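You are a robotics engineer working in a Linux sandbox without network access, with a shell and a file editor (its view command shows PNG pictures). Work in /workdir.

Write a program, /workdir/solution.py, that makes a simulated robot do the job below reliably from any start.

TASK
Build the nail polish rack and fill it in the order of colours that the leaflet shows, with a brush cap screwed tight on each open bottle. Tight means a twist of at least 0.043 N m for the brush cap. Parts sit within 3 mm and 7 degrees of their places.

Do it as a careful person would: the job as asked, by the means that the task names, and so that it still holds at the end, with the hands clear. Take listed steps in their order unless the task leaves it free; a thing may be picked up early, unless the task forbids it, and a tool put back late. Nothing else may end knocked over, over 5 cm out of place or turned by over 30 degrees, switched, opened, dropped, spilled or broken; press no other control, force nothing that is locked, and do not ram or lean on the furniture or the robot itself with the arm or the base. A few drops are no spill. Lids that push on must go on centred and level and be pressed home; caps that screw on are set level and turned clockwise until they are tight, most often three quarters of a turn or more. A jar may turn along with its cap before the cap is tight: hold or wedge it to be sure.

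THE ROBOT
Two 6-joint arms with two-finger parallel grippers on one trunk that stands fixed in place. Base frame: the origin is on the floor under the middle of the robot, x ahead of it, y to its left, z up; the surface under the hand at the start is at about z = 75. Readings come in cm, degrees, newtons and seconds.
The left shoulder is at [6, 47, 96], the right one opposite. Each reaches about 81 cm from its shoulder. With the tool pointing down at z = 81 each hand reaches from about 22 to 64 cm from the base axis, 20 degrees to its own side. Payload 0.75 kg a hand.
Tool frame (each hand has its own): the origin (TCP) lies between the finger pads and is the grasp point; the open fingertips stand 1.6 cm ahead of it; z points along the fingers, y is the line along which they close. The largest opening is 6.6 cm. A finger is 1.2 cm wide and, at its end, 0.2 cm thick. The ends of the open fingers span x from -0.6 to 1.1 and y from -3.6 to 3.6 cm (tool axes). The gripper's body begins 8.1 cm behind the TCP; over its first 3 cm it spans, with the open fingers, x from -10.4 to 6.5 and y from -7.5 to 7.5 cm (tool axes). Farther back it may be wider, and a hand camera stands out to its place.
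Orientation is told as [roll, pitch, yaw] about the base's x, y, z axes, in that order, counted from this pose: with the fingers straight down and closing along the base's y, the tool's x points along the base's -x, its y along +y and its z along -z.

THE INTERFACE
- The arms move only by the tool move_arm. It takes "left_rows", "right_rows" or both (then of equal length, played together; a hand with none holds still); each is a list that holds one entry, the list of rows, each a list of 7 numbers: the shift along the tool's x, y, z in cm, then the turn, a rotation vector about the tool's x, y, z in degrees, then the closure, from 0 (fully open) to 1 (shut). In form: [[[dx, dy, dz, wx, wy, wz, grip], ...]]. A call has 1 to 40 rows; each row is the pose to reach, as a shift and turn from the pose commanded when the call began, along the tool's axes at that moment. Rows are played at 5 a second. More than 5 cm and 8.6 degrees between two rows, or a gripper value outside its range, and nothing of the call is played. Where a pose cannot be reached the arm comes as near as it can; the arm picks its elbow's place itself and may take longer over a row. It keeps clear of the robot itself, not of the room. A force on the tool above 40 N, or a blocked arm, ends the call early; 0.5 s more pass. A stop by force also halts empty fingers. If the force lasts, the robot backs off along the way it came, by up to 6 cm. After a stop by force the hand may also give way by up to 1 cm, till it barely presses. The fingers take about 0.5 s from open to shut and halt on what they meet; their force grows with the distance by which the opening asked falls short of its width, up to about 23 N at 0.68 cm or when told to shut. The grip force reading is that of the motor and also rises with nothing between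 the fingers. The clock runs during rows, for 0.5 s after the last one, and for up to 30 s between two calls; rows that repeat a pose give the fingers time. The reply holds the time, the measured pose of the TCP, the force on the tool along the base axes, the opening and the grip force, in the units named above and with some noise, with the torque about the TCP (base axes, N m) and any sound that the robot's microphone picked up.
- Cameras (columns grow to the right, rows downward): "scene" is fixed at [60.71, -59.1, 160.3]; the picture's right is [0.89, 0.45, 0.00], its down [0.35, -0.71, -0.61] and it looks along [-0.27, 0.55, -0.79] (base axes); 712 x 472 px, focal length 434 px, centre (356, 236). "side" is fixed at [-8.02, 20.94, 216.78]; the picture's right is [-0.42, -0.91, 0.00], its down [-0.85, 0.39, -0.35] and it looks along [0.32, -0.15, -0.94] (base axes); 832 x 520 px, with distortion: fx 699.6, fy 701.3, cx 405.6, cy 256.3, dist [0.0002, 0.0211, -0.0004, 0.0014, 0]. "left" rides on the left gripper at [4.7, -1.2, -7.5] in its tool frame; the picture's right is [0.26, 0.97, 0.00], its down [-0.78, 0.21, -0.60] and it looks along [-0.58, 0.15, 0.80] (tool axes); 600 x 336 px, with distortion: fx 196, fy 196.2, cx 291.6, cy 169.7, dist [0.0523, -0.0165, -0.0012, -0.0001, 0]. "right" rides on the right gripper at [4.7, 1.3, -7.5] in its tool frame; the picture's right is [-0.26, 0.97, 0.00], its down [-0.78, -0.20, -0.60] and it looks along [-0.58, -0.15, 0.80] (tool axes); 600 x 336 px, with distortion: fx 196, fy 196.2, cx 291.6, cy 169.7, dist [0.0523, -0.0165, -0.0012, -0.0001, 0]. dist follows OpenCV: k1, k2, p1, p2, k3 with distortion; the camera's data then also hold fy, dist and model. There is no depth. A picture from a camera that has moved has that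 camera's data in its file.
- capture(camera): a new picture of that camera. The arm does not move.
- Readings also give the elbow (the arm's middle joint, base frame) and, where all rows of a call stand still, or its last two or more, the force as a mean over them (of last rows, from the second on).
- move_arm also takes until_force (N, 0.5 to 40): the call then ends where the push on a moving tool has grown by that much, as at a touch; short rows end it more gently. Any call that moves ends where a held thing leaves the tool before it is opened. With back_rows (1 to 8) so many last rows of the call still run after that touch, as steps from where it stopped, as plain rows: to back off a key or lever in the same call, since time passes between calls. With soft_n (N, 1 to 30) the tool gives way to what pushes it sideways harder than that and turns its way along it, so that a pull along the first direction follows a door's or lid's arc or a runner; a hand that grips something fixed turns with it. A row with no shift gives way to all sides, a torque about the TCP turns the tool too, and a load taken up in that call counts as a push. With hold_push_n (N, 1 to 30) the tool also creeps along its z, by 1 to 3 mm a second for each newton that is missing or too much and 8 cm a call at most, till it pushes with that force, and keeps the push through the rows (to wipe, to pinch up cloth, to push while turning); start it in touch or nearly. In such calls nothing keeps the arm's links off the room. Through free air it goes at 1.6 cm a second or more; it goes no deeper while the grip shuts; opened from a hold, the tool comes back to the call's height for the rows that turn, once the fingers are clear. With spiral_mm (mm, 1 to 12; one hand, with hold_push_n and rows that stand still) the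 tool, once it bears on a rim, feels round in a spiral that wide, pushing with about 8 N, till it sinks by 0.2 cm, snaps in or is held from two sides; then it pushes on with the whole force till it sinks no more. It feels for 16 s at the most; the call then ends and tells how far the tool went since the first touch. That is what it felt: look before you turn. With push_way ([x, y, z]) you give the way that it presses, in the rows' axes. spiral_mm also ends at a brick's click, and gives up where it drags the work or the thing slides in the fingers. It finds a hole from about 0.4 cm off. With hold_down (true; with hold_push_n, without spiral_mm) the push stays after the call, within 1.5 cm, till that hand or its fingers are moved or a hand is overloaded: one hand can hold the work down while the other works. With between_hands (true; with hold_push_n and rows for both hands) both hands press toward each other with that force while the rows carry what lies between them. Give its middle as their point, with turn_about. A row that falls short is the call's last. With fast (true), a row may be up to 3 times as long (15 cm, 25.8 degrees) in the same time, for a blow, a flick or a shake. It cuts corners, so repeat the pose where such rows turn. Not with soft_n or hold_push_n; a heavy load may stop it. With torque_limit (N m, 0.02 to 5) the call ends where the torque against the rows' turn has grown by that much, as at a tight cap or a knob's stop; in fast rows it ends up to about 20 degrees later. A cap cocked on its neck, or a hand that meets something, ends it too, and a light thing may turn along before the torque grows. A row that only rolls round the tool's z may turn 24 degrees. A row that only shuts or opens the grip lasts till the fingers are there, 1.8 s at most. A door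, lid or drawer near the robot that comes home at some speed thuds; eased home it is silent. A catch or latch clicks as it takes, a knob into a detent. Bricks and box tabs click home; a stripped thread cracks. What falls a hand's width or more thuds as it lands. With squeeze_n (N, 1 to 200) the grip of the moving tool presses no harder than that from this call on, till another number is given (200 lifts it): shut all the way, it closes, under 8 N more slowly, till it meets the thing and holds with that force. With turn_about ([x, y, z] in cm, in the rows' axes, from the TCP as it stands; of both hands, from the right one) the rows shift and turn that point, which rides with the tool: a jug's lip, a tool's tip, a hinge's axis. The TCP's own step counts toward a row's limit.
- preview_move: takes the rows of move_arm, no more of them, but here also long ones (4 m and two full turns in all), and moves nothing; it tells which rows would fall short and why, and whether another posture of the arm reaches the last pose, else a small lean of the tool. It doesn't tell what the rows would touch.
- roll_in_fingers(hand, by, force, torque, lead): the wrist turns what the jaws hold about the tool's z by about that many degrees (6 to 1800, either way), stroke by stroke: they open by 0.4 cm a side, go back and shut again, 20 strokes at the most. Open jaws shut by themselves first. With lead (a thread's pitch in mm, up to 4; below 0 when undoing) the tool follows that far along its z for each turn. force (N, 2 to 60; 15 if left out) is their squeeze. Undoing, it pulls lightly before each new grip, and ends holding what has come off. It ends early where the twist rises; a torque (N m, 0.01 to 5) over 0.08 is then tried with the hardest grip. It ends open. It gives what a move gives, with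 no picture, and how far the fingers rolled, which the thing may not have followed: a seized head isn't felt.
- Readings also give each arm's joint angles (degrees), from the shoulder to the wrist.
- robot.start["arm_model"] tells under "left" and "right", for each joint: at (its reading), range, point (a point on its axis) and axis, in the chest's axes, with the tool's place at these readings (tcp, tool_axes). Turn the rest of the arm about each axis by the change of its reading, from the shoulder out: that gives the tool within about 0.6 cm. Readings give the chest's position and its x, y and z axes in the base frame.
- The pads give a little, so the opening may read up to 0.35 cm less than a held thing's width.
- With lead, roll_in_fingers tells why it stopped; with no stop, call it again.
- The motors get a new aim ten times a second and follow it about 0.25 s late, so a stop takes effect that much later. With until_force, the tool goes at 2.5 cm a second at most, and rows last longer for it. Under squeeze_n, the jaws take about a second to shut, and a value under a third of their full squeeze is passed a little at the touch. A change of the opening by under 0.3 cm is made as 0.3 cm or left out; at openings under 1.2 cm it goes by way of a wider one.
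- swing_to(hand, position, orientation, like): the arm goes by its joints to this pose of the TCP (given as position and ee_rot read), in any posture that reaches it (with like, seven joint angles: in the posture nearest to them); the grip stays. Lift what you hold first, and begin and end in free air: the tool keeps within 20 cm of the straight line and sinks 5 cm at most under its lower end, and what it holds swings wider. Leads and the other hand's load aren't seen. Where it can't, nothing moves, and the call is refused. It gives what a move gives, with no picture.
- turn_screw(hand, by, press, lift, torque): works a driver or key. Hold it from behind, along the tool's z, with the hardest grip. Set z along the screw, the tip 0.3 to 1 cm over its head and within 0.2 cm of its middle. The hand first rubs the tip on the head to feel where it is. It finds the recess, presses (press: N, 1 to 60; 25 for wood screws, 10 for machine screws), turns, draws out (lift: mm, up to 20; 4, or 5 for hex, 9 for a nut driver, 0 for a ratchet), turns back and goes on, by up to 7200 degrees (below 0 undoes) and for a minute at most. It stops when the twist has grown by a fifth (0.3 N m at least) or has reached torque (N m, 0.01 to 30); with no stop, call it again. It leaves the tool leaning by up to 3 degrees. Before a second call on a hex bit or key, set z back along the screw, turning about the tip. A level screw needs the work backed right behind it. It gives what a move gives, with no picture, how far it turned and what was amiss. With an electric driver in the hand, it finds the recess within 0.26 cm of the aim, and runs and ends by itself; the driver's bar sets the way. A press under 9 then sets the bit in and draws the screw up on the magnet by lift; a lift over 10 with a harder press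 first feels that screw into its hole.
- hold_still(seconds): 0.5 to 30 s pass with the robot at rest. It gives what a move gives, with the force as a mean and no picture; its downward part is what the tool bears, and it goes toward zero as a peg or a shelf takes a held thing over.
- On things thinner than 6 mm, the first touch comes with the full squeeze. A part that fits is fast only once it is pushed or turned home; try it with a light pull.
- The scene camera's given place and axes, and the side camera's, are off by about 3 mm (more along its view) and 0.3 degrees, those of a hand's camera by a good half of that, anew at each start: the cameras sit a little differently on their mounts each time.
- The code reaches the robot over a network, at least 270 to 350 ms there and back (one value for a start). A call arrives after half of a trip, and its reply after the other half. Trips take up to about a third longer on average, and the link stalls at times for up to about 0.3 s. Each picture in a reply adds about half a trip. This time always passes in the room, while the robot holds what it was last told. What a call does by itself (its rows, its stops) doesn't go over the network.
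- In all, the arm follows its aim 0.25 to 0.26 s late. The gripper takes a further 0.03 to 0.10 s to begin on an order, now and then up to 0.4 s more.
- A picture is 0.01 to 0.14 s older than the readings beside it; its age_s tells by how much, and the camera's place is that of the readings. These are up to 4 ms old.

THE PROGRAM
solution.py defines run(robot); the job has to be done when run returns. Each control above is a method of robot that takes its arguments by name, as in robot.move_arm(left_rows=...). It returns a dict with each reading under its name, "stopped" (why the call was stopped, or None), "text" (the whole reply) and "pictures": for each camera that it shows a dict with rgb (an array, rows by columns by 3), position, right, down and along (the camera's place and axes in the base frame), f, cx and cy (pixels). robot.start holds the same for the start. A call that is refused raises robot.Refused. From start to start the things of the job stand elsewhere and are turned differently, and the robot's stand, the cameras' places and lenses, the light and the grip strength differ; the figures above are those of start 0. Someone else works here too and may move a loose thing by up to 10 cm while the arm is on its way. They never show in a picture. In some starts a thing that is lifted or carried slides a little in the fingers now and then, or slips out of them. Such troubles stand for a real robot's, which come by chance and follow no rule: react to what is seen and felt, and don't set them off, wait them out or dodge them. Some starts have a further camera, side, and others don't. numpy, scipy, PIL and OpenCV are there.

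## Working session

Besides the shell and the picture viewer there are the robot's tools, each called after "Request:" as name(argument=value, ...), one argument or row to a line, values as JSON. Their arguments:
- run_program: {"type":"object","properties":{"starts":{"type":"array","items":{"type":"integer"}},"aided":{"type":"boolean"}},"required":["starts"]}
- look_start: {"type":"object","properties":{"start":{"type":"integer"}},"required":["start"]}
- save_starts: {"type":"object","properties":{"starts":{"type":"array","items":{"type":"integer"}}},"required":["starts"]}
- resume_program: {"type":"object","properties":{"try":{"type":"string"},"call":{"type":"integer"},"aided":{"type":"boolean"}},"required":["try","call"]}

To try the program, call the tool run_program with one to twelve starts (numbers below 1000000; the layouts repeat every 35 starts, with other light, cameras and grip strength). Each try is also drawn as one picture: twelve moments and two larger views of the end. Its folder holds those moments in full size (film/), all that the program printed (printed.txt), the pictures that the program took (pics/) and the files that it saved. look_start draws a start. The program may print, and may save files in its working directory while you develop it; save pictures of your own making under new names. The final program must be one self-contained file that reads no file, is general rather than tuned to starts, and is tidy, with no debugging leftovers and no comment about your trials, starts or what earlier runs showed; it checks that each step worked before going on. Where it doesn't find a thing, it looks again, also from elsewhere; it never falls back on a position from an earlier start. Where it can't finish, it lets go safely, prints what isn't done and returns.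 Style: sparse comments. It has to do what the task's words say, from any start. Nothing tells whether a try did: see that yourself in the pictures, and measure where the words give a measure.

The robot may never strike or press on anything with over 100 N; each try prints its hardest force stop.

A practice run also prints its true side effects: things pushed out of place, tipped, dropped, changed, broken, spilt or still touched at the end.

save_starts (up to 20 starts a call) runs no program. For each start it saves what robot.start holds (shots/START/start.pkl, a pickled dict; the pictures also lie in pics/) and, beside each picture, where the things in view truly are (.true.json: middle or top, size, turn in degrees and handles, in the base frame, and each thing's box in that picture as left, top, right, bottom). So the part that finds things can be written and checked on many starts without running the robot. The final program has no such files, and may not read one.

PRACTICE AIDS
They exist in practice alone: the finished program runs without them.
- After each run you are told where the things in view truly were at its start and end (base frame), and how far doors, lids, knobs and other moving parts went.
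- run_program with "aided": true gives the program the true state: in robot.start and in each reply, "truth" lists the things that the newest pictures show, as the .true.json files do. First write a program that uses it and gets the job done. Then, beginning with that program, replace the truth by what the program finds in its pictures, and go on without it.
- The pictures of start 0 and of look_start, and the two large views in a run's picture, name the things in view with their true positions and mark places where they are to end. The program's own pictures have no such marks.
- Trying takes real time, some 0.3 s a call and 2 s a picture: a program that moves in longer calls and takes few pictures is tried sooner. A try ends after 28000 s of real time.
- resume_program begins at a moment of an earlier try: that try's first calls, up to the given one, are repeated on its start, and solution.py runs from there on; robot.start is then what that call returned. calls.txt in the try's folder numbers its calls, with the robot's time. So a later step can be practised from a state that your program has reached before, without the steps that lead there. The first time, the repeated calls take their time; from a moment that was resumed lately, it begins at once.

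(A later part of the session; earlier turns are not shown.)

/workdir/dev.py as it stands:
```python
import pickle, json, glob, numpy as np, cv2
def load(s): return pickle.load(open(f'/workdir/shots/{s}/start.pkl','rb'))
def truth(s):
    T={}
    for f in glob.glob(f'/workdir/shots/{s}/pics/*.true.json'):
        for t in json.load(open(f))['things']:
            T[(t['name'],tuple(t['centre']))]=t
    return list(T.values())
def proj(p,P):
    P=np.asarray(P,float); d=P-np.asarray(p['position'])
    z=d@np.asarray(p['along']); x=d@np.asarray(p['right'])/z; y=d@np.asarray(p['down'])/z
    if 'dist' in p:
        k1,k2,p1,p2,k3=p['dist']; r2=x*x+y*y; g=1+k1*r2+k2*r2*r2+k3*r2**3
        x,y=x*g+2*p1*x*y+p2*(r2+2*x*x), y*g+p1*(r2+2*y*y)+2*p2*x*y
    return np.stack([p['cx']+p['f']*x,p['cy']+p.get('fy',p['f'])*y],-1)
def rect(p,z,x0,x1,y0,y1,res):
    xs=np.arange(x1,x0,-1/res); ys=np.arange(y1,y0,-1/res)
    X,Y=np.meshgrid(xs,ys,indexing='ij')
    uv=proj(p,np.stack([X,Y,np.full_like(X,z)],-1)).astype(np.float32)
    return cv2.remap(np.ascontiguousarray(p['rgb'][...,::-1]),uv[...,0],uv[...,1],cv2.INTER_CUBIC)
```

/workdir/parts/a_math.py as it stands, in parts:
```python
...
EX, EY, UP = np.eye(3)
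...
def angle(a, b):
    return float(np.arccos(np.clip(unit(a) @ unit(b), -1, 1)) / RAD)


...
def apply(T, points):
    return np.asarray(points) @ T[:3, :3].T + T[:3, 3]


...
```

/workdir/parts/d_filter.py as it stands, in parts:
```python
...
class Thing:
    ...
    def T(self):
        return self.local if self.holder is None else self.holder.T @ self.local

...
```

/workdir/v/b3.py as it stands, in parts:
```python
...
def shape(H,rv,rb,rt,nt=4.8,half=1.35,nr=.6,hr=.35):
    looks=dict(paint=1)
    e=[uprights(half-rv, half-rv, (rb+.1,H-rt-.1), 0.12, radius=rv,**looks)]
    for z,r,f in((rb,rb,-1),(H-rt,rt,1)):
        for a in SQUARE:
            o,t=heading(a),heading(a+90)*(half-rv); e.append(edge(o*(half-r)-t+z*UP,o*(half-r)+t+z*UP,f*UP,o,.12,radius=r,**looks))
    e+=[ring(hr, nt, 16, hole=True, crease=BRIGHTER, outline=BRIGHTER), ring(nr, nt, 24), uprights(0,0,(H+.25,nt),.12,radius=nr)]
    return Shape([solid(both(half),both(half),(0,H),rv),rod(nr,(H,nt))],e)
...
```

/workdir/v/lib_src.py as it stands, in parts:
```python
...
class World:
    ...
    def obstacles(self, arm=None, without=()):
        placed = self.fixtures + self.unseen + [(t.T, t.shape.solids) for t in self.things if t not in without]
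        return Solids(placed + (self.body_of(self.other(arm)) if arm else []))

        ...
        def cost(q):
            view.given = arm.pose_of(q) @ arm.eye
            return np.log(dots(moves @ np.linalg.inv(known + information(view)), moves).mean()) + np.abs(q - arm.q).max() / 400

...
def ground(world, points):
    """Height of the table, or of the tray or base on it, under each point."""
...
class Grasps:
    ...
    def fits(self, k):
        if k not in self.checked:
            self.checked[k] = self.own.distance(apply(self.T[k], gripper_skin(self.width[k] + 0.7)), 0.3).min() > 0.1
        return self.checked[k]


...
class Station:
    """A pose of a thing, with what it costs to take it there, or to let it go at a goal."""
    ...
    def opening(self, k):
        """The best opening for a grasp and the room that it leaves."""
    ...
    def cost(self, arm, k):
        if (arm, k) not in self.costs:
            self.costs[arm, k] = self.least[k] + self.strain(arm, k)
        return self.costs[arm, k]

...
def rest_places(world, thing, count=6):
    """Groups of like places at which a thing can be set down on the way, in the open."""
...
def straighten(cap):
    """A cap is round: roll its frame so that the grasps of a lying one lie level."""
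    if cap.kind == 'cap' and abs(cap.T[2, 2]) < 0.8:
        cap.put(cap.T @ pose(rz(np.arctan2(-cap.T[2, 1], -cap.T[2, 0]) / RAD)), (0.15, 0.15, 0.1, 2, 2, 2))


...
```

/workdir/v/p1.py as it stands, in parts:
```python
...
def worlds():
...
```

```bash
cd /workdir && cat parts/k_survey.py parts/h_find.py; cat src/harness.py src/y1.py; cat v/p1.py
```

```text
# ---------------------------------------------------------------- the first look round

ON_TABLE, LEAFLET_SPREAD = (1, 1, 0.02, 0.03, 0.03, 2), (1, 1, 0.3, 0.5, 1, 1.5)
# Beyond the workplace stand other people's things.
CLUTTER = np.array([solid((36, 90), both(120), (0, 22)), solid((-25, 36), (60, 120), (0, 12)), solid((-25, 36), (-120, -66), (0, 10))])


def find_tray(world, tray, side, views):
    plan = Plan((44, 0), 62, TRAY_TOP, 0.5)
    slopes = plan.slopes(views, 0.6) * (plan.points[..., 1:2] * side > -2)
    return world.settle(tray, [T for _, T in scan(plan, slopes, TRAY_PATTERN, range(-8, 9, 2), 2)], ON_TABLE, views, 0.4)


def find_base(world, base, views, near, reach):
    plan = Plan(near, reach + 14, TABLE + 2 * BASE_TOP, 0.25)
    found = scan(plan, plan.slopes(views, 0.3), BASE_PATTERN, range(0, 360, 4), 2)
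    reverse = shift(0, 2 * ROW_Y, 0) @ pose(rz(180))
    guesses = [shift(0, 0, -BASE_TOP) @ T @ way for _, T in found for way in (pose(), reverse)]
    if any(thing.holder is base for thing in world.things):
        guesses += [shift(x, y, 0) @ base.T for x, y in itertools.product((-1.5, 0, 1.5), repeat=2)]
    return world.settle(base, guesses, (0.6, 0.6, 0.02, 0.03, 0.03, 3), views)


def find_tier(world, tier, views, near, reach):
    plan = Plan(near, reach + 10, TRAY_TOP + 1.4, 0.2)
    others = Solids([(t.T, t.shape.solids) for t in world.all('tier')])
    for _, T in scan(plan, plan.slopes(views, 0.25), TIER_PATTERN, range(0, 180, 3), 9):
        T[2, 3] = ground(world, apply(T, [(-5, 0, 0), (5, 0, 0)])).mean() + 0.8
        if others.distance(apply(T, [(-6, 0, 0), (0, 0, 0), (6, 0, 0)])).min() > 0.8:
            if world.settle(tier, [T], (0.3, 0.3, 0.3, 4, 4, 2), views):
                return True
    return False


def holder_poses(world, side):
    """The ways in which a side can stand in a free holder."""
    poses = [world.all('tray')[0].T @ flat(x, y, 4.5, yaw) for x, y in HOLDERS for yaw in (-90, 90)]
    return [T for T in poses if all(norm(t.at - T[:3, 3]) > 4 for t in world.all('side') if t is not side)]


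def find_side(world, side, views):
    return world.settle(side, holder_poses(world, side), (0.4, 0.15, 0.1, 1, 1, 1), views, 0.35)


def find(world, thing, views, near, reach):
    """Search the pictures for a thing within some reach of a point."""
    if thing.kind == 'base':
        return find_base(world, thing, views, near, reach)
    thing.put(NOWHERE, ROUGHLY)
    if thing.kind == 'tier':
        found = find_tier(world, thing, views, near, reach)
    elif thing.kind == 'side':
        found = find_side(world, thing, views)
    else:
        found = find_small(world, thing, views, patch(near, both(reach), both(reach), 0.4, TABLE + 1.9))
    if not found:
        thing.put(NOWHERE, ROUGHLY)
    log('find', str(thing), found, thing.at, angle(thing.T[:3, 2], UP))  #dbg
    return found


def seek(world, thing, near, reach=11):
    """Look for a thing round a point, then farther off and with the other hand."""
    if thing.kind != 'base':
        thing.put(NOWHERE, ROUGHLY)
    world.unseen.append((shift(near[0], near[1], TABLE), np.array([solid(both(40), both(40), (0, 9))])))
    try:
        arms = sorted(world.arms.values(), key=lambda arm: norm(near - SHOULDER[arm.name]))
        views = []
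        for arm, farther, count in ((arms[0], 0, 4), (arms[0], 10, 6), (arms[1], 10, 5), (arms[0], 25, 10), (arms[1], 25, 8)):
            points = patch(near, both(reach + farther), both(reach + farther), 3).reshape(-1, 3)
            world.park(world.other(arm))
            views += cover(world, arm, points[points[:, 0] > world.edge], count)
            if find(world, thing, views, near, reach + farther):
                return
    finally:
        world.unseen.pop()
    raise Failed(f'the {thing} cannot be found')


def glance(world, arm, q):
    world.go(arm, q)
    view = arm.look()
    for kind in ('base', 'tray', 'tier', 'side'):
        for mark in world.all(kind):
            world.track(mark, [view], 0.6)
    return view


def towards(arm, point):
    return unit((SHOULDER[arm.name] - point) * (1, 1, 0))


def learn_arm(world, arm, mark):
    """Look at one thing with the wrist turned in several ways."""
    views = []
    for distance, roll in ((32, 0), (32, 70), (30, 140), (28, -130), (28, -60)):
        solids = world.obstacles(arm)
        for share, lean in itertools.product((1, 0.75), (0.5, 0.8, 0.2, 1.2)):
            q = world.viewpoint(arm, solids, mark.at, distance, UP + lean * towards(arm, mark.at), roll * share)
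            if q is not None:
                views.append(glance(world, arm, q))
                if len(views) < 4:
                    world.find_fingers(arm, views[-1])
                break
    return views


def cover(world, arm, points, count, distance=25):
    """Pictures that between them show each of the points from several sides."""
    arm.open_to(OPEN)
    points = points.reshape(-1, 3)
    solids, view = world.obstacles(arm), copy.copy(arm.look())
    view.arm, options = None, []
    for target, lean, roll in itertools.product(points[::len(points) // 30 + 1], (0, 0.5), range(0, 360, 45)):
        q = world.viewpoint(arm, solids, target, distance, UP + lean * towards(arm, target), roll)
        if q is not None:
            view.given = arm.pose_of(q) @ arm.eye
            seen, ray = apply(inv(view.given), points), unit(points - view.given[:3, 3])
            far = np.linalg.norm(seen, axis=1)
            good = view.shows(view.pixels(seen)) * (seen[:, 2] > 0.55 * far) * (distance / far) ** 2 * -ray[:, 2]
            options.append((q, good[:, None, None] * (np.eye(3) - ray[:, None] * ray[:, :, None])))
    known, chosen, views = np.tile(0.1 * np.eye(3), (len(points), 1, 1)), [], []
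    for _ in range(min(count, len(options))):
        k = np.argmin([np.linalg.inv(known + more).trace(axis1=1, axis2=2).sum() for _, more in options])
        q, more = options.pop(k)
        known += more
        chosen.append(q)
    while chosen:
        views.append(glance(world, arm, chosen.pop(np.argmin([np.abs(q - arm.q).max() for q in chosen]))))
    return views


def face_leaflet(world, arm, leaflet, asides):
    target, front = apply(leaflet.T, MAP_MIDDLE), leaflet.T[:3, 2]
    solids, views = world.obstacles(arm), []
    for aside in asides:
        for distance, rise, roll in itertools.product((17, 20, 24, 28), (0.3, 0.8, 1.5), (0, 180, 45, -45, 90, -90, 135, -135)):
            q = world.viewpoint(arm, solids, target, distance, front + rise * UP + aside * EY, roll, 2)
            if q is not None:
                views.append(glance(world, arm, q))
                break
    return views


def find_workplace(world):
    """Find the trays and the base from afar; if need be, with the arms swung aside and their cameras too."""
    left, right = (world.add('tray', TRAY[name], NOWHERE, ON_TABLE) for name in ('left', 'right'))
    base = world.add('base', BASE, NOWHERE, ON_TABLE)
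    for swing in (0, 35, -35):
        for arm in world.arms.values():
            arm.sweep([world.raised(arm, arm.q, 6), PARKED[arm.name] + np.sign(SHOULDER[arm.name][1]) * swing * np.eye(6)[0]])
        views = world.fixed_views() + [arm.look() for arm in world.arms.values() if swing]
        if find_tray(world, left, 1, views) and find_tray(world, right, -1, views):
            world.middle = (left.at + right.at) / 2
            if find_base(world, base, views, world.middle, 12):
                return base
    raise Failed('the base and the trays are not in sight')


def find_order(world, leaflet, views):
    left, right = world.arms.values()
    for arm, asides in ((right, (0.3, -0.3)), (right, (0, 0.6)), (left, (0, 0.3, 0.6))):
        views += face_leaflet(world, arm, leaflet, asides)
        world.settle(leaflet, [leaflet.T], LEAFLET_SPREAD, views, 0.3)
        order = read_leaflet(leaflet, views)
        if order:
            return order
    raise Failed('the leaflet cannot be read')


def survey(world):
    """Find everything, and learn from it where the hands truly are. Gives each colour's pocket."""
    left, right = world.arms.values()
    base, trays = find_workplace(world), world.all('tray')
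    middle = world.middle
    world.unseen = [(shift(middle), np.array([solid((-25, 50), both(75), (0, 10))]))]
    leaflet = world.add('leaflet', LEAFLET, flat(middle[0] + 18.4, middle[1], TABLE + 0.4, -90) @ pose(rx(60)), LEAFLET_SPREAD)
    parts = [world.add(kind, shape, NOWHERE, ROUGHLY) for kind, shape in [('tier', TIER)] * 3 + [('side', SIDE)] * 2]

    views = learn_arm(world, left, base) + cover(world, left, patch(trays[0].at, (-18, 24), (-14, 16), 3), 5)
    missing = [(part, trays[0].at) for part in parts if not find(world, part, views[-5:] if part.kind == 'tier' else views, trays[0].at, 20)]
    learn_white(world, left, views)
    world.park(left)

    others, views = views, learn_arm(world, right, base)
    world.settle(leaflet, [leaflet.T], LEAFLET_SPREAD, others + views, 0.3)
    views += cover(world, right, patch(middle, (-21, 29), (-54, -2), 3), 12)
    learn_white(world, right, views)
    order = find_order(world, leaflet, views)
    world.edge = find_table_edge(world, others + views)
    find_dryer(world, views)
    heap = middle + (4, -27, 0)
    bottles = [world.add('bottle', BOTTLE[True], NOWHERE, ROUGHLY, colour) for colour in PAINTS]
    missing += [(bottle, heap) for bottle in bottles if not find(world, bottle, views, heap, 32)]
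    for thing, near in missing:
        seek(world, thing, near, 20)
    for cap in [world.add('cap', CAP, NOWHERE, ROUGHLY) for bottle in bottles if bottle.shape is BOTTLE[False]]:
        if not find(world, cap, views, heap, 32):
            seek(world, cap, heap, 20)
    world.unseen = [(shift(middle), CLUTTER)]
    world.park(right)
    world.views = others, views  #dbg
    return order


# ---------------------------------------------------------------- finding flat things

class Plan:
    """A square map of one level plane."""

    def __init__(self, middle, reach, z, cell):
        self.middle, self.z, self.cell, self.half = np.array(middle[:2], float), z, cell, int(reach / cell)
        steps = np.arange(-self.half, self.half + 1) * cell
        y, x = np.meshgrid(steps, steps)
        self.points = np.dstack([x + middle[0], y + middle[1], np.full_like(x, z)])

    def shown(self, view, image):
        """The image laid on the map, and how good the view of each cell is."""
        seen = apply(inv(view.T), self.points)
        uv = view.pixels(seen)
        far = np.linalg.norm(seen, axis=2)
        usable = view.shows(uv) & (seen[..., 2] > 0.45 * far)
        return view.sample(image, uv), usable * ((view.T[2, 3] - self.z) / far) ** 6 * (view.focal[0] / far) ** 2

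    def slopes(self, views, blur):
        total, weight = np.zeros(self.points.shape[:2] + (2,)), 1e-6
        for view in views:
            light, good = self.shown(view, np.log(view.image.mean(2) + 15))
            good = cv2.erode(good, np.ones((5, 5)))
            slopes = np.dstack(np.gradient(cv2.GaussianBlur(light, (0, 0), blur / self.cell)))
            total += np.clip(slopes * blur / self.cell / 0.08, -1, 1) * good[..., None]
            weight = weight + good
        return (total / weight[..., None]).astype(np.float32)


def scan(plan, slopes, rectangles, yaws, count=4):
    """Best places (score, pose) for a pattern of rectangles: x and y limits, how the inside compares, weight."""
    size, c = 2 * plan.half + 1, plan.half
    pad = int(max(np.abs([x + y for x, y, *_ in rectangles]).max(), 1) / plan.cell) + 2
    best, best_yaw = np.full((size, size), -np.inf, np.float32), np.zeros((size, size))
    total = sum(2 * (np.ptp(x) + np.ptp(y)) * w for x, y, _, w in rectangles) / plan.cell
    for yaw in yaws:
        R = rz(yaw)[:2, :2]
        back = np.c_[R.T, c - R.T @ (c, c)]
        turned = np.pad(cv2.warpAffine(slopes, back, (size, size), flags=cv2.WARP_INVERSE_MAP | cv2.INTER_LINEAR) @ R.astype(np.float32),
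                        ((pad, pad), (pad, pad), (0, 0)))
        sums = {False: (turned[..., 0].cumsum(1), turned[..., 1].cumsum(0))}
        sums[True] = (np.abs(turned[..., 0]).cumsum(1), np.abs(turned[..., 1]).cumsum(0))
        score = 0
        for x, y, sense, weight in rectangles:
            (x0, x1), (y0, y1) = (np.round(np.array(k) / plan.cell).astype(int) + pad for k in (x, y))
            across, along = sums[sense == EITHER]

            def at(image, i, j):
                return image[i:i + size, j:j + size]
            low = at(across, x0, y1) - at(across, x0, y0) + at(along, x1, y0) - at(along, x0, y0)
            high = at(across, x1, y1) - at(across, x1, y0) + at(along, x1, y1) - at(along, x0, y1)
            score = score + weight * (low + high if sense == EITHER else sense * (low - high))
        score = cv2.warpAffine(np.float32(score / total), back, (size, size))
        best_yaw[score > best] = yaw
        best = np.maximum(best, score)
    found = []
    for _ in range(count):
        i, j = np.unravel_index(best.argmax(), best.shape)
        found.append((float(best[i, j]), pose(rz(best_yaw[i, j]), plan.points[i, j])))
        cv2.circle(best, (int(j), int(i)), int(2.5 / plan.cell), -np.inf, -1)
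    return found


BASE_PATTERN = [((s - 0.6, s + 0.6), SLOT_Y, DARKER, 1.0) for s in both(SLOT_X)] + [(both(10), both(8.8), EITHER, 0.3)]
TRAY_PATTERN = [(both(TRAY_HALF[0]), both(TRAY_HALF[1]), DARKER, 1.0)]
TIER_PATTERN = [((c - 1.4, c + 1.4), both(1.4), DARKER, 1.0) for c in (-POCKET_PITCH, 0, POCKET_PITCH)]
TIER_PATTERN += [((c - 0.4, c + 0.4), both(0.85), DARKER, 1.0) for c in both(SLOT_X)] + [(both(9.4), both(2.1), BRIGHTER, 0.5)]
import pickle, os, io, time, traceback
np.set_printoptions(precision=2, suppress=True, linewidth=200)
LOGF = None
def log(*a):
    global LOGF
    if LOGF is None: LOGF = open('log.txt', 'w')
    print(*[('%.2f' % x if isinstance(x, float) else x) for x in a], file=LOGF, flush=True)
def registry():
    r = {k: v for k, v in globals().items() if isinstance(v, (type, Shape)) and getattr(v, '__module__', __name__) == Shape.__module__}
    for k, d in globals().items():
        if isinstance(d, dict) and not k.startswith('_'):
            r.update({f'{k}[{j}]': v for j, v in d.items() if isinstance(v, Shape)})
    return r
class Counted:
    def __init__(s, robot, n=0): s.r = robot; s.n = n; s.start = robot.start; s.Refused = robot.Refused; s.truth = robot.start.get('truth'); s.time = 0; s.last = None
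    def __getattr__(s, k):
        f = getattr(s.r, k)
        def call(**a):
            s.n += 1; r = f(**a); s.last = r if 'left_ft_force' in r else s.last; s.time = r.get('time', s.time)
            if r.get('truth'): s.truth = r['truth']
            if r.get('stopped'): log('   #%d stopped:' % s.n, r['stopped'])
            for l in r['text'].split('\n'):
                if l and not l.startswith(('time','left_','right_','left joints','right joints','chest','truth','stops so','stopped')) and k!='capture': log('   #%d' % s.n, l[:400])
            return r
        return call
def dump(obj, path):
    reg = {id(v): k for k, v in registry().items()}
    class P(pickle.Pickler):
        def persistent_id(s, o):
            if isinstance(o, (Counted,)): return 'robot'
            return reg.get(id(o))
    with open(path, 'wb') as f: P(f).dump(obj)
def undump(path, robot):
    reg = dict(registry(), robot=robot)
    class U(pickle.Unpickler):
        def persistent_load(s, k): return reg[k]
    return U(open(path, 'rb')).load()
def checkpoint(W, name):
    dump(W, 'ck_%04d.pkl' % W.robot.n); log('== ck', W.robot.n, name, 't=%.0f' % W.robot.time, 'cpu=%.0f' % time.process_time())
def resumed(robot):
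    if robot.start.get('time', 1) == 0: return None
    d, n = open('/workdir/resume.txt').read().split()
    return undump('/workdir/runs/%s/ck_%04d.pkl' % (d, int(n)), Counted(robot, int(n)))
def run(robot):
    R=Counted(robot); W=World(R); TR={}
    cap=robot.capture
    class Rob:
        start=robot.start; Refused=robot.Refused
        def __getattr__(s,k): return getattr(robot,k)
        def capture(s,**a):
            r=cap(**a)
            for t in r.get('truth',[]): TR[(t['name'],tuple(np.round(t['centre'],0)))]=t
            return r
    R.r=Rob()
    try:
        W.order=survey(W)
    except Exception:
        log(traceback.format_exc()); print('FAIL'); return
    W.truth=list(TR.values())
    for v in W.views[0]+W.views[1]: v.cache={}
    base=W.all('base')[0]; off=(base.at-[t for t in W.truth if t['name']=='polish rack base'][0]['centre'])*(1,1,0)
    for t in W.things:
        n={'tier':'pocket tier','side':'stepped side','base':'polish rack base','bottle':'polish bottle'}.get(t.kind)
        if n:
            c=t.at if t.kind!='bottle' else apply(t.T,(0,0,3.55 if t.shape is BOTTLE[True] else 2.4))
            u=min([x for x in W.truth if x['name']==n],key=lambda x:norm(x['centre']+off-c)); d=c-off-u['centre']; dt=angle(t.T[:3,2],UP)-u['tilt']
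            dy=wrap(yaw_of(t.T)-u['yaw'],{'tier':180,'bottle':90}.get(t.kind,360))*(u['tilt']<30)
            log('RES','BAD' if norm(d)>.45 or abs(dy)>5 or abs(dt)>5 else 'ok',str(t),d,dy,dt)
    log('ORDER',''.join(c[:2] for c in W.order),len(W.all('cap')))
    checkpoint(W,'surveyed')
# offline: plan the whole job on surveyed worlds, teleporting things
from lib import *
import lib
out=[]
def lg(*a):
    if a[0] in('site','TROUBLE'): out.append(' '.join('%.1f'%x if isinstance(x,float) else str(x) for x in a))
lib.log=lg; lib.checkpoint=lambda *a:None
def worlds():
    for n in range(35):
        if len(sys.argv)>1 and str(n) not in sys.argv[1:]: continue
        if os.path.exists('v/w%d.pkl'%n):
            W=undump('v/w%d.pkl'%n,None); tr=W.all('tray'); W.middle=(tr[0].at+tr[1].at)/2
        elif glob.glob('runs/039_start%d'%n): W=undump(sorted(glob.glob('runs/039_start%d/ck_*'%n))[-1],None)
        else: continue
        W.unseen=[(shift(W.middle),CLUTTER)]; W.kept_free=[]; W.fixtures=[(pose(),ROOM)]
        for t in W.things: t.place=None; t.identified=True
        yield n,W
def carry(self,t,leg):
    g=leg.end.goal; k=leg.k
    out.append('%s%s%s:%.1f'%(t.colour[:3] if t.colour else t.kind[:4],'' if g.final else '~',leg.arm.name[0].upper(),leg.cost)+('(%.0f/%.0f r%.2f/%.2f)'%(angle(leg.start.tools[k][:3,2],-UP),angle(leg.end.tools[k][:3,2],-UP),leg.start.opening(k)[0],leg.end.opening(k)[0]) if leg.cost>3.6 else ''))
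    t.put(g.local,np.ones(6)*.1,g.holder) if g.final else t.put(g.T,np.ones(6)*.1); t.place=g if g.final else None
Job.carry=carry
lib.drag=lambda W,b,a,g,T:b.put(T,np.ones(6)*.1)
def screw(W,cap,b):
    h=Twister(W,cap,b); out.append('[%.0f]'%min(joint_room(h.joints(r,g)*(1,1,1,1,1,0)) for r in(-150,0,90) for g in (0,3.7))); cap.put(shift(0,0,CAP_SEAT),np.ones(6)*.1,b)
lib.screw=screw
Job.persist=lambda s,f,*a:f(*a)
if __name__=='__main__':
  for n,W in worlds():
    t0=time.time(); out.clear(); J=Job.__new__(Job); J.world=W; J.order=W.order; J.shunned=[]; J.tight=set()
    try: J.place_base(); J.build()
    except Failed as e: out.append('FAILED '+str(e))
    print(n,'%.0fs'%(time.time()-t0),' '.join(out).replace('array','').replace('  ',' '),flush=True)
```

```bash
cd /workdir && cat parts/h_small.py parts/h_space.py; cat lib.py; cat build.py; cat src/xc.py | head -60; cat lg
```

```text
# ---------------------------------------------------------------- finding bottles and caps

def patch(middle, x, y, step, z=TRAY_TOP + 1):
    steps = [np.arange(low, high + 0.01, step) for low, high in (x, y)]
    return np.dstack([*np.meshgrid(middle[0] + steps[0], middle[1] + steps[1], indexing='ij'), np.full([len(s) for s in steps], z)])


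def learn_white(world, arm, views):
    """The colour of the bare table in this arm's camera."""
    solids = Solids([(t.T, t.shape.solids) for t in world.things])
    points = patch(world.middle, (-18, 17), (-45, 45), 1.5, TABLE).reshape(-1, 3)
    points, colours = points[solids.distance(points) > 1.5], []
    for view in views:
        at, _, shown = view.spots(points)
        colours.append(view.rgb[at][shown & ~solids.hide(view.T[:3, 3], points)])
    arm.white = np.median(np.vstack(colours), 0).astype(np.float32)


def ground(world, points):
    """Height of the table, or of the tray or base on it, under each point."""
    height = np.full(points.shape[:-1], TABLE)
    for thing in world.all('tray') + world.all('base'):
        plate = thing.shape.solids[0]
        inside = (np.abs((points - thing.at) @ thing.T[:3, :2]) < plate[3:5] - 0.1).all(-1)
        height[inside] = TABLE + 2 * plate[5]
    return height


def blobs(world, views, grid, free, worth, count):
    """Points of a level grid that have the wanted colour from all sides, best first."""
    total, weight = 0, 0.3
    points = grid.reshape(-1, 3)
    for view in views:
        at, far, shown = view.spots(points)
        value = worth[view.tones[at]]
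        doubtful = shown & (cv2.dilate((value > 0.3).astype(np.uint8).reshape(grid.shape[:2]), np.ones((3, 3))).ravel() > 0)
        if doubtful.any():
            shown[doubtful] = ~world.blockers(view).hide(view.T[:3, 3], points[doubtful])
        good = shown * np.clip(25 / far, 0, 1.3) ** 2
        total, weight = total + good * np.maximum(value, -0.3), weight + good
    score = cv2.blur(np.float32(total / weight).reshape(grid.shape[:2]), (3, 3)) * free
    found = []
    while len(found) < count and score.max() > 0.12:
        at = grid[np.unravel_index(score.argmax(), score.shape)]
        found.append(at)
        score[np.linalg.norm(grid - at, axis=2) < 2.3] = 0
    return found


def best_views(world, views, point, count=8):
    """The views that show a point best, with their weights."""
    points = point + 0.9 * np.vstack([np.eye(3), -np.eye(3)[:2]])
    weights = []
    for view in views:
        _, far, shown = view.spots(points)
        weights.append((shown & ~world.blockers(view).hide(view.T[:3, 3], points, 1.5)).mean() ** 2 * min(25 / far[0], 1.5) ** 1.5)
    return [(views[k], weights[k]) for k in np.argsort(weights)[::-1][:count] if weights[k] > 0.1]


class Hunt:
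    """Search for the pose in which a bottle or cap covers its own colours in all views."""

    def __init__(self, world, shape, worth, views):
        self.world, self.shape, self.worth, self.views = world, shape, worth, views
        self.middle = shape.solids[0, :3]
        parts = [skin_of(s * (1, 1, 1, 0.9, 0.9, 0.93, 0.9))[::2] for s in shape.solids]
        self.points, self.hull = np.vstack(parts) - self.middle, shape.skin[::3] - self.middle
        self.paint = np.repeat(shape.paints, [len(p) for p in parts])
        self.weight = np.concatenate([np.full(len(p), (0.3, 1, 0.6)[k] / len(p)) for p, k in zip(parts, shape.paints)])

    def rested(self, R, at):
        hull = self.hull @ R.transpose(0, 2, 1) + at[:, None]
        return at + (ground(self.world, hull) - hull[..., 2]).max(1)[:, None] * UP

    def score(self, R, at):
        points, total = self.points @ R.transpose(0, 2, 1) + at[:, None], 0
        for view, weight in self.views:
            spots, _, shown = view.spots(points)
            total = total + weight * (self.worth[self.paint, view.tones[spots]] * shown) @ self.weight
        return total / (0.3 + sum(weight for _, weight in self.views))

    def score_of(self, T):
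        return self.score(T[None, :3, :3], apply(T, self.middle)[None])[0]

    def run(self, near, turns):
        random = np.random.default_rng(2)
        spots = patch(near, both(0.8), both(0.8), 0.4).reshape(-1, 3)
        R, at = np.repeat(turns, len(spots), 0), np.tile(spots, (len(turns), 1))
        for size in (1, 0.7, 0.45, 0.25, 0):
            at = self.rested(R, at)
            score = self.score(R, at) - 0.03 * np.minimum(np.abs(R[:, 2]).sum(1) - 1, 0.3)
            best = np.argsort(-score)[:8]
            kept = np.tile(best, 20)
            moves = random.standard_normal((len(kept), 6)) * size * (0.25, 0.25, 0, 9, 9, 12) * (np.arange(len(kept)) >= 8)[:, None]
            moves[1::2, 3:5] = 0
            R, at = Rotation.from_rotvec(moves[:, 3:] * RAD).as_matrix() @ R[kept], at[kept] + moves[:, :3]
        return float(score[best[0]]), pose(R[0], at[0]) @ shift(-self.middle)


NOWHERE, ROUGHLY = shift(0, 0, -100), (0.2, 0.2, 0.2, 7, 7, 7)
STANDING = np.array([rz(a) for a in range(0, 90, 15)])
LYING = [np.array([rz(a + b) @ ry(90) for a in (-30, -15, 0, 15, 30, 45)]) for b in SQUARE]


def pin_down(world, thing, views, near, stand=None):
    """Fit a bottle or a cap near a point, or in a stand. Gives its merit, its shape, its pose and the match."""
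    views, worth, found, best = best_views(world, views, near), verdicts(thing.colour), [], (0,)
    for shape in [thing.shape] if thing.identified else BOTTLE.values():
        hunt = Hunt(world, shape, worth, views)
        if stand is None:
            tried = [(*hunt.run(near, turns), hunt) for turns in LYING + [STANDING] * (thing.kind == 'bottle')]
            found += sorted(tried, key=lambda f: -f[0])[:3]
        else:
            found.append((hunt.score_of(stand), stand, hunt))
    top = max(f[0] for f in found)
    for _, T, hunt in [f for f in found if f[0] > max(top - 0.4 * abs(top), -0.15)]:
        thing.shape = hunt.shape
        thing.put(T, ROUGHLY)
        match = fit(world.known, thing, thing.shape.edges, [v for v, _ in views[:6]], world.blockers, thing.likeness)
        if match:
            score = hunt.score_of(T @ twist(np.median(match.error.reshape(-1, 6), 0))) + 0.2 * (stand is not None)
            log('     pinned', str(thing), top, score, match.support)  #dbg
            if score > 0.05 and match.support > (0.62 if thing.kind == 'cap' else 0.55 - 0.1 * score):
                best = max(best, (score + match.support, hunt.shape, T, match), key=lambda b: b[0])
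    thing.put(NOWHERE, ROUGHLY)
    return best


def find_small(world, thing, views, grid):
    """Look all over a grid for a bottle or a cap. True if it was found."""
    thing.put(NOWHERE, ROUGHLY)
    is_cap, best = thing.kind == 'cap', (0,)
    grid = grid - (0.7 * UP if is_cap else 0)
    solids = Solids([(t.T, t.shape.solids[t.kind in ('tray', 'base'):]) for t in world.things])
    free = (solids.distance(grid.reshape(-1, 3)).reshape(grid.shape[:2]) > 0.4) & (grid[..., 0] > world.edge + 1.2 * is_cap - 0.5)
    stands = [world.all('tray')[1].T @ shift(p) for p in STANDS] * is_cap
    spots = [(T[:3, 3] + 1.7 * UP, T) for T in stands if solids.distance(T[None, :3, 3] + 1.7 * UP)[0] > 0.3]
    for near, stand in spots + [(p, None) for p in blobs(world, views, grid, free, verdicts(thing.colour)[2 if is_cap else 1], 5)]:
        best = max(best, pin_down(world, thing, views, near, stand), key=lambda b: b[0])
        if best[0] > 1:
            break
    if best[0]:
        _, thing.shape, T, match = best
        thing.put(T, ROUGHLY)
        thing.identified = True
        believe(world.known, match)
    return best[0] > 0


# ---------------------------------------------------------------- the table and what else stands on it

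def find_table_edge(world, views):
    grid = patch(world.middle, (-30, -15), (-45, 45), 0.25, TABLE)[:, ::6]
    total, weight = 0, 1e-3
    for view in views:
        at, far, shown = view.spots(grid)
        good = shown * (view.T[0, 3] > grid[..., 0] - 3) / far ** 2
        total, weight = total + (good * PALETTE[view.tones[at], TONE['table']]).sum(1), weight + good.sum(1)
    share = total / weight
    return grid[np.argmin(np.cumsum(share - share[-12:].mean() / 2)), 0, 0]


def find_dryer(world, views):
    """The one big white thing beside the bottles' tray."""
    grid = patch(world.middle, (-20, 36), (-72, -30), 1.0, TABLE + 5)
    total, weight = 0, 1e-3
    for view in views:
        at, far, shown = view.spots(grid)
        total, weight = total + shown * PALETTE[view.tones[at], TONE['white']] / far ** 2, weight + shown / far ** 2
    score = cv2.blur(np.float32(total / weight), (21, 19), borderType=cv2.BORDER_CONSTANT)
    near = grid[np.unravel_index(score.argmax(), score.shape)]
    if score.max() > 0.4:
        guesses, spread = [flat(near[0], near[1] + y, TABLE, 0) for y in (0, -2)], (1.2, 1.5, 0.02, 0.03, 0.03, 3)
        world.settle(world.add('dryer', DRYER, guesses[0], spread), guesses, spread, views, 0.2)


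def read_leaflet(leaflet, views):
    """The pocket (row, column) of each colour in the leaflet's view from above, in the order of filling."""
    pockets = list(itertools.product((1, 0, -1), (-1, 0, 1)))
    middles = np.array([MAP_MIDDLE + MAP_PITCH * (column, row, 0) for row, column in pockets])
    square = np.array([0.42 * heading(a) / np.abs(heading(a)).max() for a in range(0, 360, 15)])
    shifts = patch((0, 0), both(0.4), both(0.4), 0.05, 0).reshape(-1, 1, 3)
    total, weight = 0, 0
    for view in views:
        _, far, shown = view.spots(apply(leaflet.T, middles))
        facing = (view.T[:3, 3] - apply(leaflet.T, MAP_MIDDLE)) @ leaflet.T[:3, 2]
        if shown.all() and facing > 0.5 * far[4] and far[4] < 45:
            caps = view.sample(view.image, view.project(apply(leaflet.T, middles + shifts)))
            points = middles[:, None] + square + shifts[caps.sum((1, 2)).argmin()]
            seen = np.median(view.sample(view.image, view.project(apply(leaflet.T, points))), 1)
            total, weight = total + seen / view.arm.white / far[4] ** 4, weight + 1 / far[4] ** 4
    if not weight:
        return None

    def relative(colours):
        light = np.log(colours + 0.08)
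        light -= light.mean(0)
        hue = light - light.mean(1, keepdims=True)
        return np.c_[hue / hue.std(), 0.6 * light.mean(1) / light.mean(1).std()]

    wanted = relative(np.array([np.multiply(TINTS[name][:3], TINTS[name][4]) for name in PAINTS]))
    misfit = np.linalg.norm(relative(total / weight)[:, None] - wanted, axis=2)
    chosen = linear_sum_assignment(misfit ** 2)[1]
    log('leaflet', misfit[range(9), chosen], [PAINTS[k] for k in chosen])  #dbg
    return {PAINTS[k]: pocket for k, pocket in zip(chosen, pockets)} if misfit[range(9), chosen].mean() < 0.9 else None
import build,pickle,sys,glob,json,os,time
exec(compile(build.source(),'/workdir/v/lib_src.py','exec')); open('/workdir/v/lib_src.py','w').write(build.source())
from mont import mont
from dev import load,truth
np.set_printoptions(precision=2,suppress=True,linewidth=190)
def log(*a): pass
class Stub:
    def __init__(s,start): s.start=start
def dot(im,uv,col,k=1,r=.6):
    for u in uv:
        if np.abs(u).max()<3000: cv2.circle(im,(int(((u[0]+.5)*k-.5)*16),int(((u[1]+.5)*k-.5)*16)),int(r*16),col,-1,cv2.LINE_AA,4)
def big(v,k=1,g=.75):
    im=np.clip(255*(v.rgb[...,::-1]/255.)**g,0,255).astype(np.uint8)
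    return cv2.resize(im,None,fx=k,fy=k,interpolation=cv2.INTER_CUBIC) if k!=1 else im
def views(path):
    x,P,st,L=pickle.load(open(path,'rb')); out=[]
    for tag,h,p,T,j in L:
        v=View(p); v.given=T; v.tag=tag; v.h=h; out.append(v)
    return st,out
def ortho(v,T,xr,yr,res,g=.7):
    """picture of the plane z=0 of frame T; x right, y up"""
    X,Y=np.meshgrid(np.arange(xr[0],xr[1],1/res),np.arange(yr[1],yr[0],-1/res)); uv=v.project(apply(T,np.dstack([X,Y,0*X]))).astype(np.float32)
    return cv2.remap(big(v,1,g),uv,None,cv2.INTER_CUBIC)
def grid(im,xr,yr,res,step=1):
    for x in np.arange(np.ceil(xr[0]),xr[1],step):
        cv2.putText(im,'%d'%x,(int((x-xr[0])*res)-4,im.shape[0]-3),0,.35,(0,255,255),1)
        for y in np.arange(np.ceil(yr[0]),yr[1],step): cv2.circle(im,(int(round((x-xr[0])*res)),int(round((yr[1]-y)*res))),1,(0,0,255),-1)
    for y in np.arange(np.ceil(yr[0]),yr[1],step): cv2.putText(im,'%d'%y,(1,int((yr[1]-y)*res)+4),0,.35,(0,255,255),1)
    return im
import io,traceback
_log=log
exec(open('/workdir/src/harness.py').read()); log=_log
def rundir(r): return sorted(glob.glob('/workdir/runs/%s*'%r))[0]
def ck(r,n):
    return undump('%s/ck_%04d.pkl'%(rundir(r),n),None)
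def picture(r,name):
    f='%s/pics/%s'%(rundir(r),name); p=json.load(open(f+'.json')); p=p.get('camera',p) if isinstance(p.get('camera'),dict) else p
    p['rgb']=cv2.imread(f+'.png')[...,::-1]; return p
def pic(W,r,name,width=None):
    p=picture(r,name); h=name.split('_')[1]
    if h not in W.arms: return View(p)
    a=W.arms[h]; a.joints=inverse(shift(-SHOULDER[h])@View(p).given@inv(a.eye))
    if width is not None: a.width=width
    return View(p,a)
def crop(v,at,half,k,marks=(),g=.6):
    uv=v.project(np.array([at]))[0]; im=big(v,k,g)
    for pts,col in marks: dot(im,pts,col,k,1)
    x,y=(np.clip(uv,0,(v.width,v.height))*k).astype(int); h=half; im=cv2.copyMakeBorder(im,h,h,h,h,0)
    return im[y:y+2*h,x:x+2*h]
def outline(v,shape,T,blockers=None):
    s=Sight(v,shape.edges,inv(v.T)@T,blockers or Solids([(T,shape.solids)]))
    return s.lay(np.zeros(6))[0] if s.count else np.zeros((0,2))
def sheet(ims,cols,path='/workdir/v/a.png'):
    h=max(i.shape[0] for i in ims); w=max(i.shape[1] for i in ims)
    ims=[cv2.copyMakeBorder(i,0,h-i.shape[0],0,w-i.shape[1],0) for i in ims]; ims+=[0*ims[0]]*(-len(ims)%cols)
    cv2.imwrite(path,np.vstack([np.hstack(ims[k:k+cols]) for k in range(0,len(ims),cols)]))
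def world(r):
    f=sorted(glob.glob(rundir(r)+'/ck_*'))[-1]; W=undump(f,None); return W
def surveyed(run='038'):
    for d in sorted(glob.glob('/workdir/runs/%s_*'%run),key=lambda d:int(d.split('start')[1])):
        W=undump(sorted(glob.glob(d+'/ck_*'))[-1],None); W.number=int(d.split('start')[1]); yield W
import sys,glob
parts=sorted(glob.glob('/workdir/parts/[a-z]_*.py'))
def source(extra=(),debug=True):
    s=''.join(open(p).read() for p in parts)
    if not debug: s=''.join(l for l in s.splitlines(True) if not l.rstrip().endswith('#dbg'))
    return s+''.join('\n\n'+open('/workdir/'+e).read() for e in extra)
if __name__=='__main__':
    open('/workdir/solution.py','w').write(source(sys.argv[1:],len(sys.argv)>1))
def tpose(t): return flat(*t['centre'],t['yaw'])
def get(W,n): return [t for t in W.robot.truth if t['name']==n]
def see(W,arms,things,tag=''):
    V=[a.look() for a in arms]; o=[]
    for t in things:
        m=W.track(t,V)
        if m: o.append('%s b%.1f n%d s%.2f x%.0f%s'%(t.kind,m.blur,m.total,m.support,m.surprise,'' if m.taken else ' NO'))
    log('#%d'%W.robot.n,tag,*o); return V
def setup(robot):
    W=World(Counted(robot)); B=get(W,'polish rack base')[0]
    base=W.base=W.add('base',BASE,flat(*B['centre'][:2],75.75,B['yaw']),(.3,.3,.02,.03,.03,1))
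    for t in get(W,'pocket tier'): W.add('tier',TIER,tpose(t),(.2,.2,.2,3,3,1))
    for t in get(W,'stepped side'): W.add('side',SIDE,tpose(t),(.2,.2,.1,1,1,1))
    W.truth0=W.robot.truth
    for t in get(W,'polish bottle'): W.fixtures.append((shift(t['centre']),np.array([rod(1.9,(-3,3.6))])))
    W.fixtures.append((shift(base.at[0]+17,base.at[1],75),np.array([solid((0,20),both(24),(0,28))])))
    vs=[View(robot.start['pictures']['scene'])]
    for h,y in(('left',33),('right',-28)):
        p=Plan((44,base.at[1]+y),28,75.6,.5); W.add('tray',TRAY[h],scan(p,p.slopes(vs,.6),TRAY_PATTERN,range(-6,7,3),1)[0][1],(1,1,.02,.03,.03,2))
    for a in W.arms.values(): a.sweep([W.raised(a,a.q,6),PARKED[a.name]])
    for h,a in W.arms.items():
        sy=1 if h=='left' else -1; home=lambda p,k:UP+k*unit((SHOULDER[h]-p)*(1,1,0)); tray=base.at+(0,sy*30,0); n=0
        for p,d,k,rolls in((base.at,32,.5,(0,70,140)),((base.at+tray)/2,30,0,(120,-130)),(base.at,24,.8,(-100,-30)),(tray,28,0,(-40,40,130))):
            for r in rolls:
                q=W.viewpoint(a,p,d,home(p,k),r)
                if q is None: continue
                W.go(a,q); v,=see(W,[a],[base]+W.all('tray')+W.all('tier')+W.all('side'),'cal'); n+=1
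                if n<4: W.find_fingers(a,v)
        W.park(a)
    for t in W.things: log(t.kind,t.at,yaw_of(t.T))
    checkpoint(W,'calibrated'); return W
def state(a,T=None):
    r=a.robot.last; h=a.name
    return 'miss %s e %s F %s w %.2f g %.0f'%(None if T is None else np.r_[a.miss(T),turn_of(a.T[:3,:3]@T[:3,:3].T)],a.q-a.command,r.get(h+'_mean force',r[h+'_ft_force']),a.width,r[h+'_grasp_force'])
def tilted(tilt,towards,closing):
    """tool rotation: pointing down, leaning so that it points along +towards; y along closing"""
    z=-UP*np.cos(tilt*RAD)+np.asarray(towards,float)*np.sin(tilt*RAD); return frame(z,cross(closing,z))
def tip_at(R,p): return pose(R,p)@shift(-PAD_X,0,-TIP)
def tru(W,name,near):
    L=get(W,name)
    if not L: return None
    t=min(L,key=lambda t:norm(np.array(t['centre'])-near)); return t['centre'],t['yaw'],t['tilt']
def pick(W,a,t,G,opening,lift=3,squeeze=200,spread=(.15,.05,.15,1.5,3,1.5)):
    W.go(a,shift(0,0,5)@t.T@G); a.open_to(opening); see(W,[a],[t],'pre')
    a.line(shift(0,0,1.5)@t.T@G); see(W,[a],[t],'near'); T=t.T@G
    a.line(T,.5); log('down',state(a,T)); a.trim(T,.12,tries=2); log('trim',state(a,T))
    L=inv(a.T)@t.T; a.open_to(0,squeeze_n=squeeze); log('shut',state(a,T)); L[1,3]=inv(G)[1,3]
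    t.put(L,spread,a); a.held=t; T=shift(0,0,lift)@a.T; a.line(T,.5); log('lift',state(a,T)); see(W,[a],[t],'held'); log('in hand',untwist(t.local@G),t.spread_from(a,(0,0,0)))
def observer(W,b,p,ideal,dist=(20,25,30)):
    best=None
    for d in dist:
        for az in range(0,360,20):
            for el in(25,35,50):
                dv=heading(az)*np.cos(el*RAD)+UP*np.sin(el*RAD); c=angle(dv,ideal)+d*2
                if best and c>best[0]: continue
                for r in(0,180,90,-90):
                    q=W.viewpoint(b,p,d,dv,r,3)
                    if q is not None: best=(c,q); break
    W.go(b,best[1])
def pack(v,tag=''): return (tag,v.arm.name,dict(rgb=v.rgb,f=v.focal[0],fy=v.focal[1],cx=v.centre[0]+.5,cy=v.centre[1]+.5,dist=v.lens,position=v.given[:3,3],right=v.given[:3,0],along=v.given[:3,2]),v.T,None)
#!/bin/bash
# lg RUN [grep pattern]
f=$(ls -d /workdir/runs/$1*| head -1)/log.txt
grep -E "${2:-.}" $f | sed -E 's/miss None //; s/ e \[[^]]*\]//; s/np.float64\(([-0-9.]{1,5})[0-9]*\)/\1/g; s/  */ /g; s/\[ /[/g; s/([ [-])0\./\1./g' | cut -c1-${3:-150}
```

```bash
cd /workdir && cat > v/p2.py <<'EOF'
from lib import *
sys.path.insert(0,'v')
import importlib.util
spec=importlib.util.spec_from_file_location('p1','v/p1.py'); p1=importlib.util.module_from_spec(spec); spec.loader.exec_module(p1)
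for n,W in p1.worlds():
    print(n,'edge',W.edge,'mid',W.middle)
    for t in W.things:
        if t.kind in('bottle','cap'):
            straighten(t)
            S=W.obstacles(without=[t]); st=Station(t,S,t.T); low=apply(t.T,t.shape.skin); 
            ks=np.flatnonzero(st.least<np.inf); 
            c=np.array([[st.cost(a,k) for k in ks] for a in W.arms.values()])
            print(str(t),t.middle,'tilt %.0f'%angle(t.T[:3,2],UP),'low %.2f'%(low[:,2]-ground(W,low)).min(),len(ks),'fit',sum(st.grasps.fits(k) for k in ks),'ok',(c<np.inf).sum(1),c.min(1) if len(ks) else None,'room %.2f'%max([st.opening(k)[0] for k in ks if st.grasps.fits(k)],default=-9), 'rest',len(rest_places(W,t)))
EOF
./py v/p2.py 0 11
```

```text
0 edge 23.906021971775566 mid [44.47  6.41 75.6 ]
red bottle [ 63.67 -27.72  76.24] tilt 91 low -0.14 222 fit 194 ok [ 0 26] [ inf 0.61] room 0.44 rest 55
orange bottle [ 32.64 -16.69  77.24] tilt 0 low -0.14 420 fit 420 ok [ 49 273] [0.68 0.  ] room 0.60 rest 18
yellow bottle [ 29.98 -27.12  77.3 ] tilt 0 low -0.08 420 fit 420 ok [  0 233] [inf  0.] room 0.60 rest 18
green bottle [ 48.96 -10.74  77.18] tilt 0 low -0.20 420 fit 420 ok [ 15 193] [1. 0.] room 0.60 rest 18
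teal bottle [ 39.55 -14.3   77.31] tilt 1 low -0.08 420 fit 420 ok [ 18 264] [0.72 0.  ] room 0.60 rest 18
blue bottle [ 35.2  -34.49  77.18] tilt 0 low -0.20 420 fit 420 ok [  0 281] [inf  0.] room 0.60 rest 18
purple bottle [ 42.65 -38.18  77.23] tilt 1 low -0.17 420 fit 420 ok [  0 229] [inf  0.] room 0.60 rest 18
pink bottle [ 51.83 -26.64  77.38] tilt 0 low -0.01 420 fit 420 ok [  0 223] [inf  0.] room 0.60 rest 18
brown bottle [ 45.05 -23.29  77.36] tilt 1 low -0.04 420 fit 420 ok [  0 278] [inf  0.] room 0.60 rest 18
cap [ 32.42 -11.3   76.39] tilt 93 low -0.13 464 fit 464 ok [17 40] [1.68 1.05] room 0.19 rest 48
cap [ 38.41 -25.25  76.36] tilt 91 low -0.13 468 fit 468 ok [ 0 13] [ inf 0.95] room 0.08 rest 48
cap [ 63.62 -18.86  75.77] tilt 91 low -0.12 468 fit 468 ok [0 0] [inf inf] room -0.01 rest 48
cap [56.42 -5.49 75.75] tilt 91 low -0.13 468 fit 468 ok [0 0] [inf inf] room 0.06 rest 48
11 edge 28.781251798537582 mid [49.13 10.43 75.6 ]
red bottle [50.5  -8.95 77.15] tilt 1 low -0.24 420 fit 420 ok [ 12 186] [0.99 0.05] room 0.60 rest 18
orange bottle [ 60.87 -20.46  77.45] tilt 1 low 0.04 420 fit 420 ok [ 0 68] [ inf 0.07] room 0.60 rest 18
yellow bottle [ 64.04 -27.07  77.34] tilt 1 low -0.05 420 fit 420 ok [ 0 49] [ inf 0.07] room 0.60 rest 18
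green bottle [ 54.24 -31.74  77.35] tilt 0 low -0.04 420 fit 420 ok [  0 183] [inf  0.] room 0.60 rest 18
teal bottle [ 31.53 -15.05  76.28] tilt 90 low -0.08 224 fit 154 ok [ 1 50] [3.09 0.  ] room 0.60 rest 66
blue bottle [ 49.22 -33.44  77.31] tilt 1 low -0.07 420 fit 420 ok [  0 217] [inf  0.] room 0.60 rest 18
purple bottle [ 38.25 -14.56  77.36] tilt 0 low -0.02 420 fit 420 ok [ 35 298] [0.73 0.  ] room 0.60 rest 18
pink bottle [ 47.32 -25.28  77.38] tilt 1 low -0.01 420 fit 420 ok [  0 213] [inf  0.] room 0.60 rest 18
brown bottle [ 67.5  -32.84  76.24] tilt 91 low -0.18 214 fit 146 ok [0 0] [inf inf] room 0.31 rest 66
cap [ 32.27 -32.21  75.85] tilt 92 low -0.05 468 fit 468 ok [ 0 17] [ inf 0.56] room 0.16 rest 48
cap [61.7   2.74 75.72] tilt 93 low -0.21 464 fit 464 ok [0 0] [inf inf] room 0.01 rest 48
cap [ 67.73 -15.5   75.81] tilt 93 low -0.13 464 fit 464 ok [0 0] [inf inf] room 0.08 rest 48
cap [ 47.42 -37.05  75.91] tilt 91 low 0.02 468 fit 468 ok [ 0 14] [ inf 0.47] room 0.18 rest 48
```

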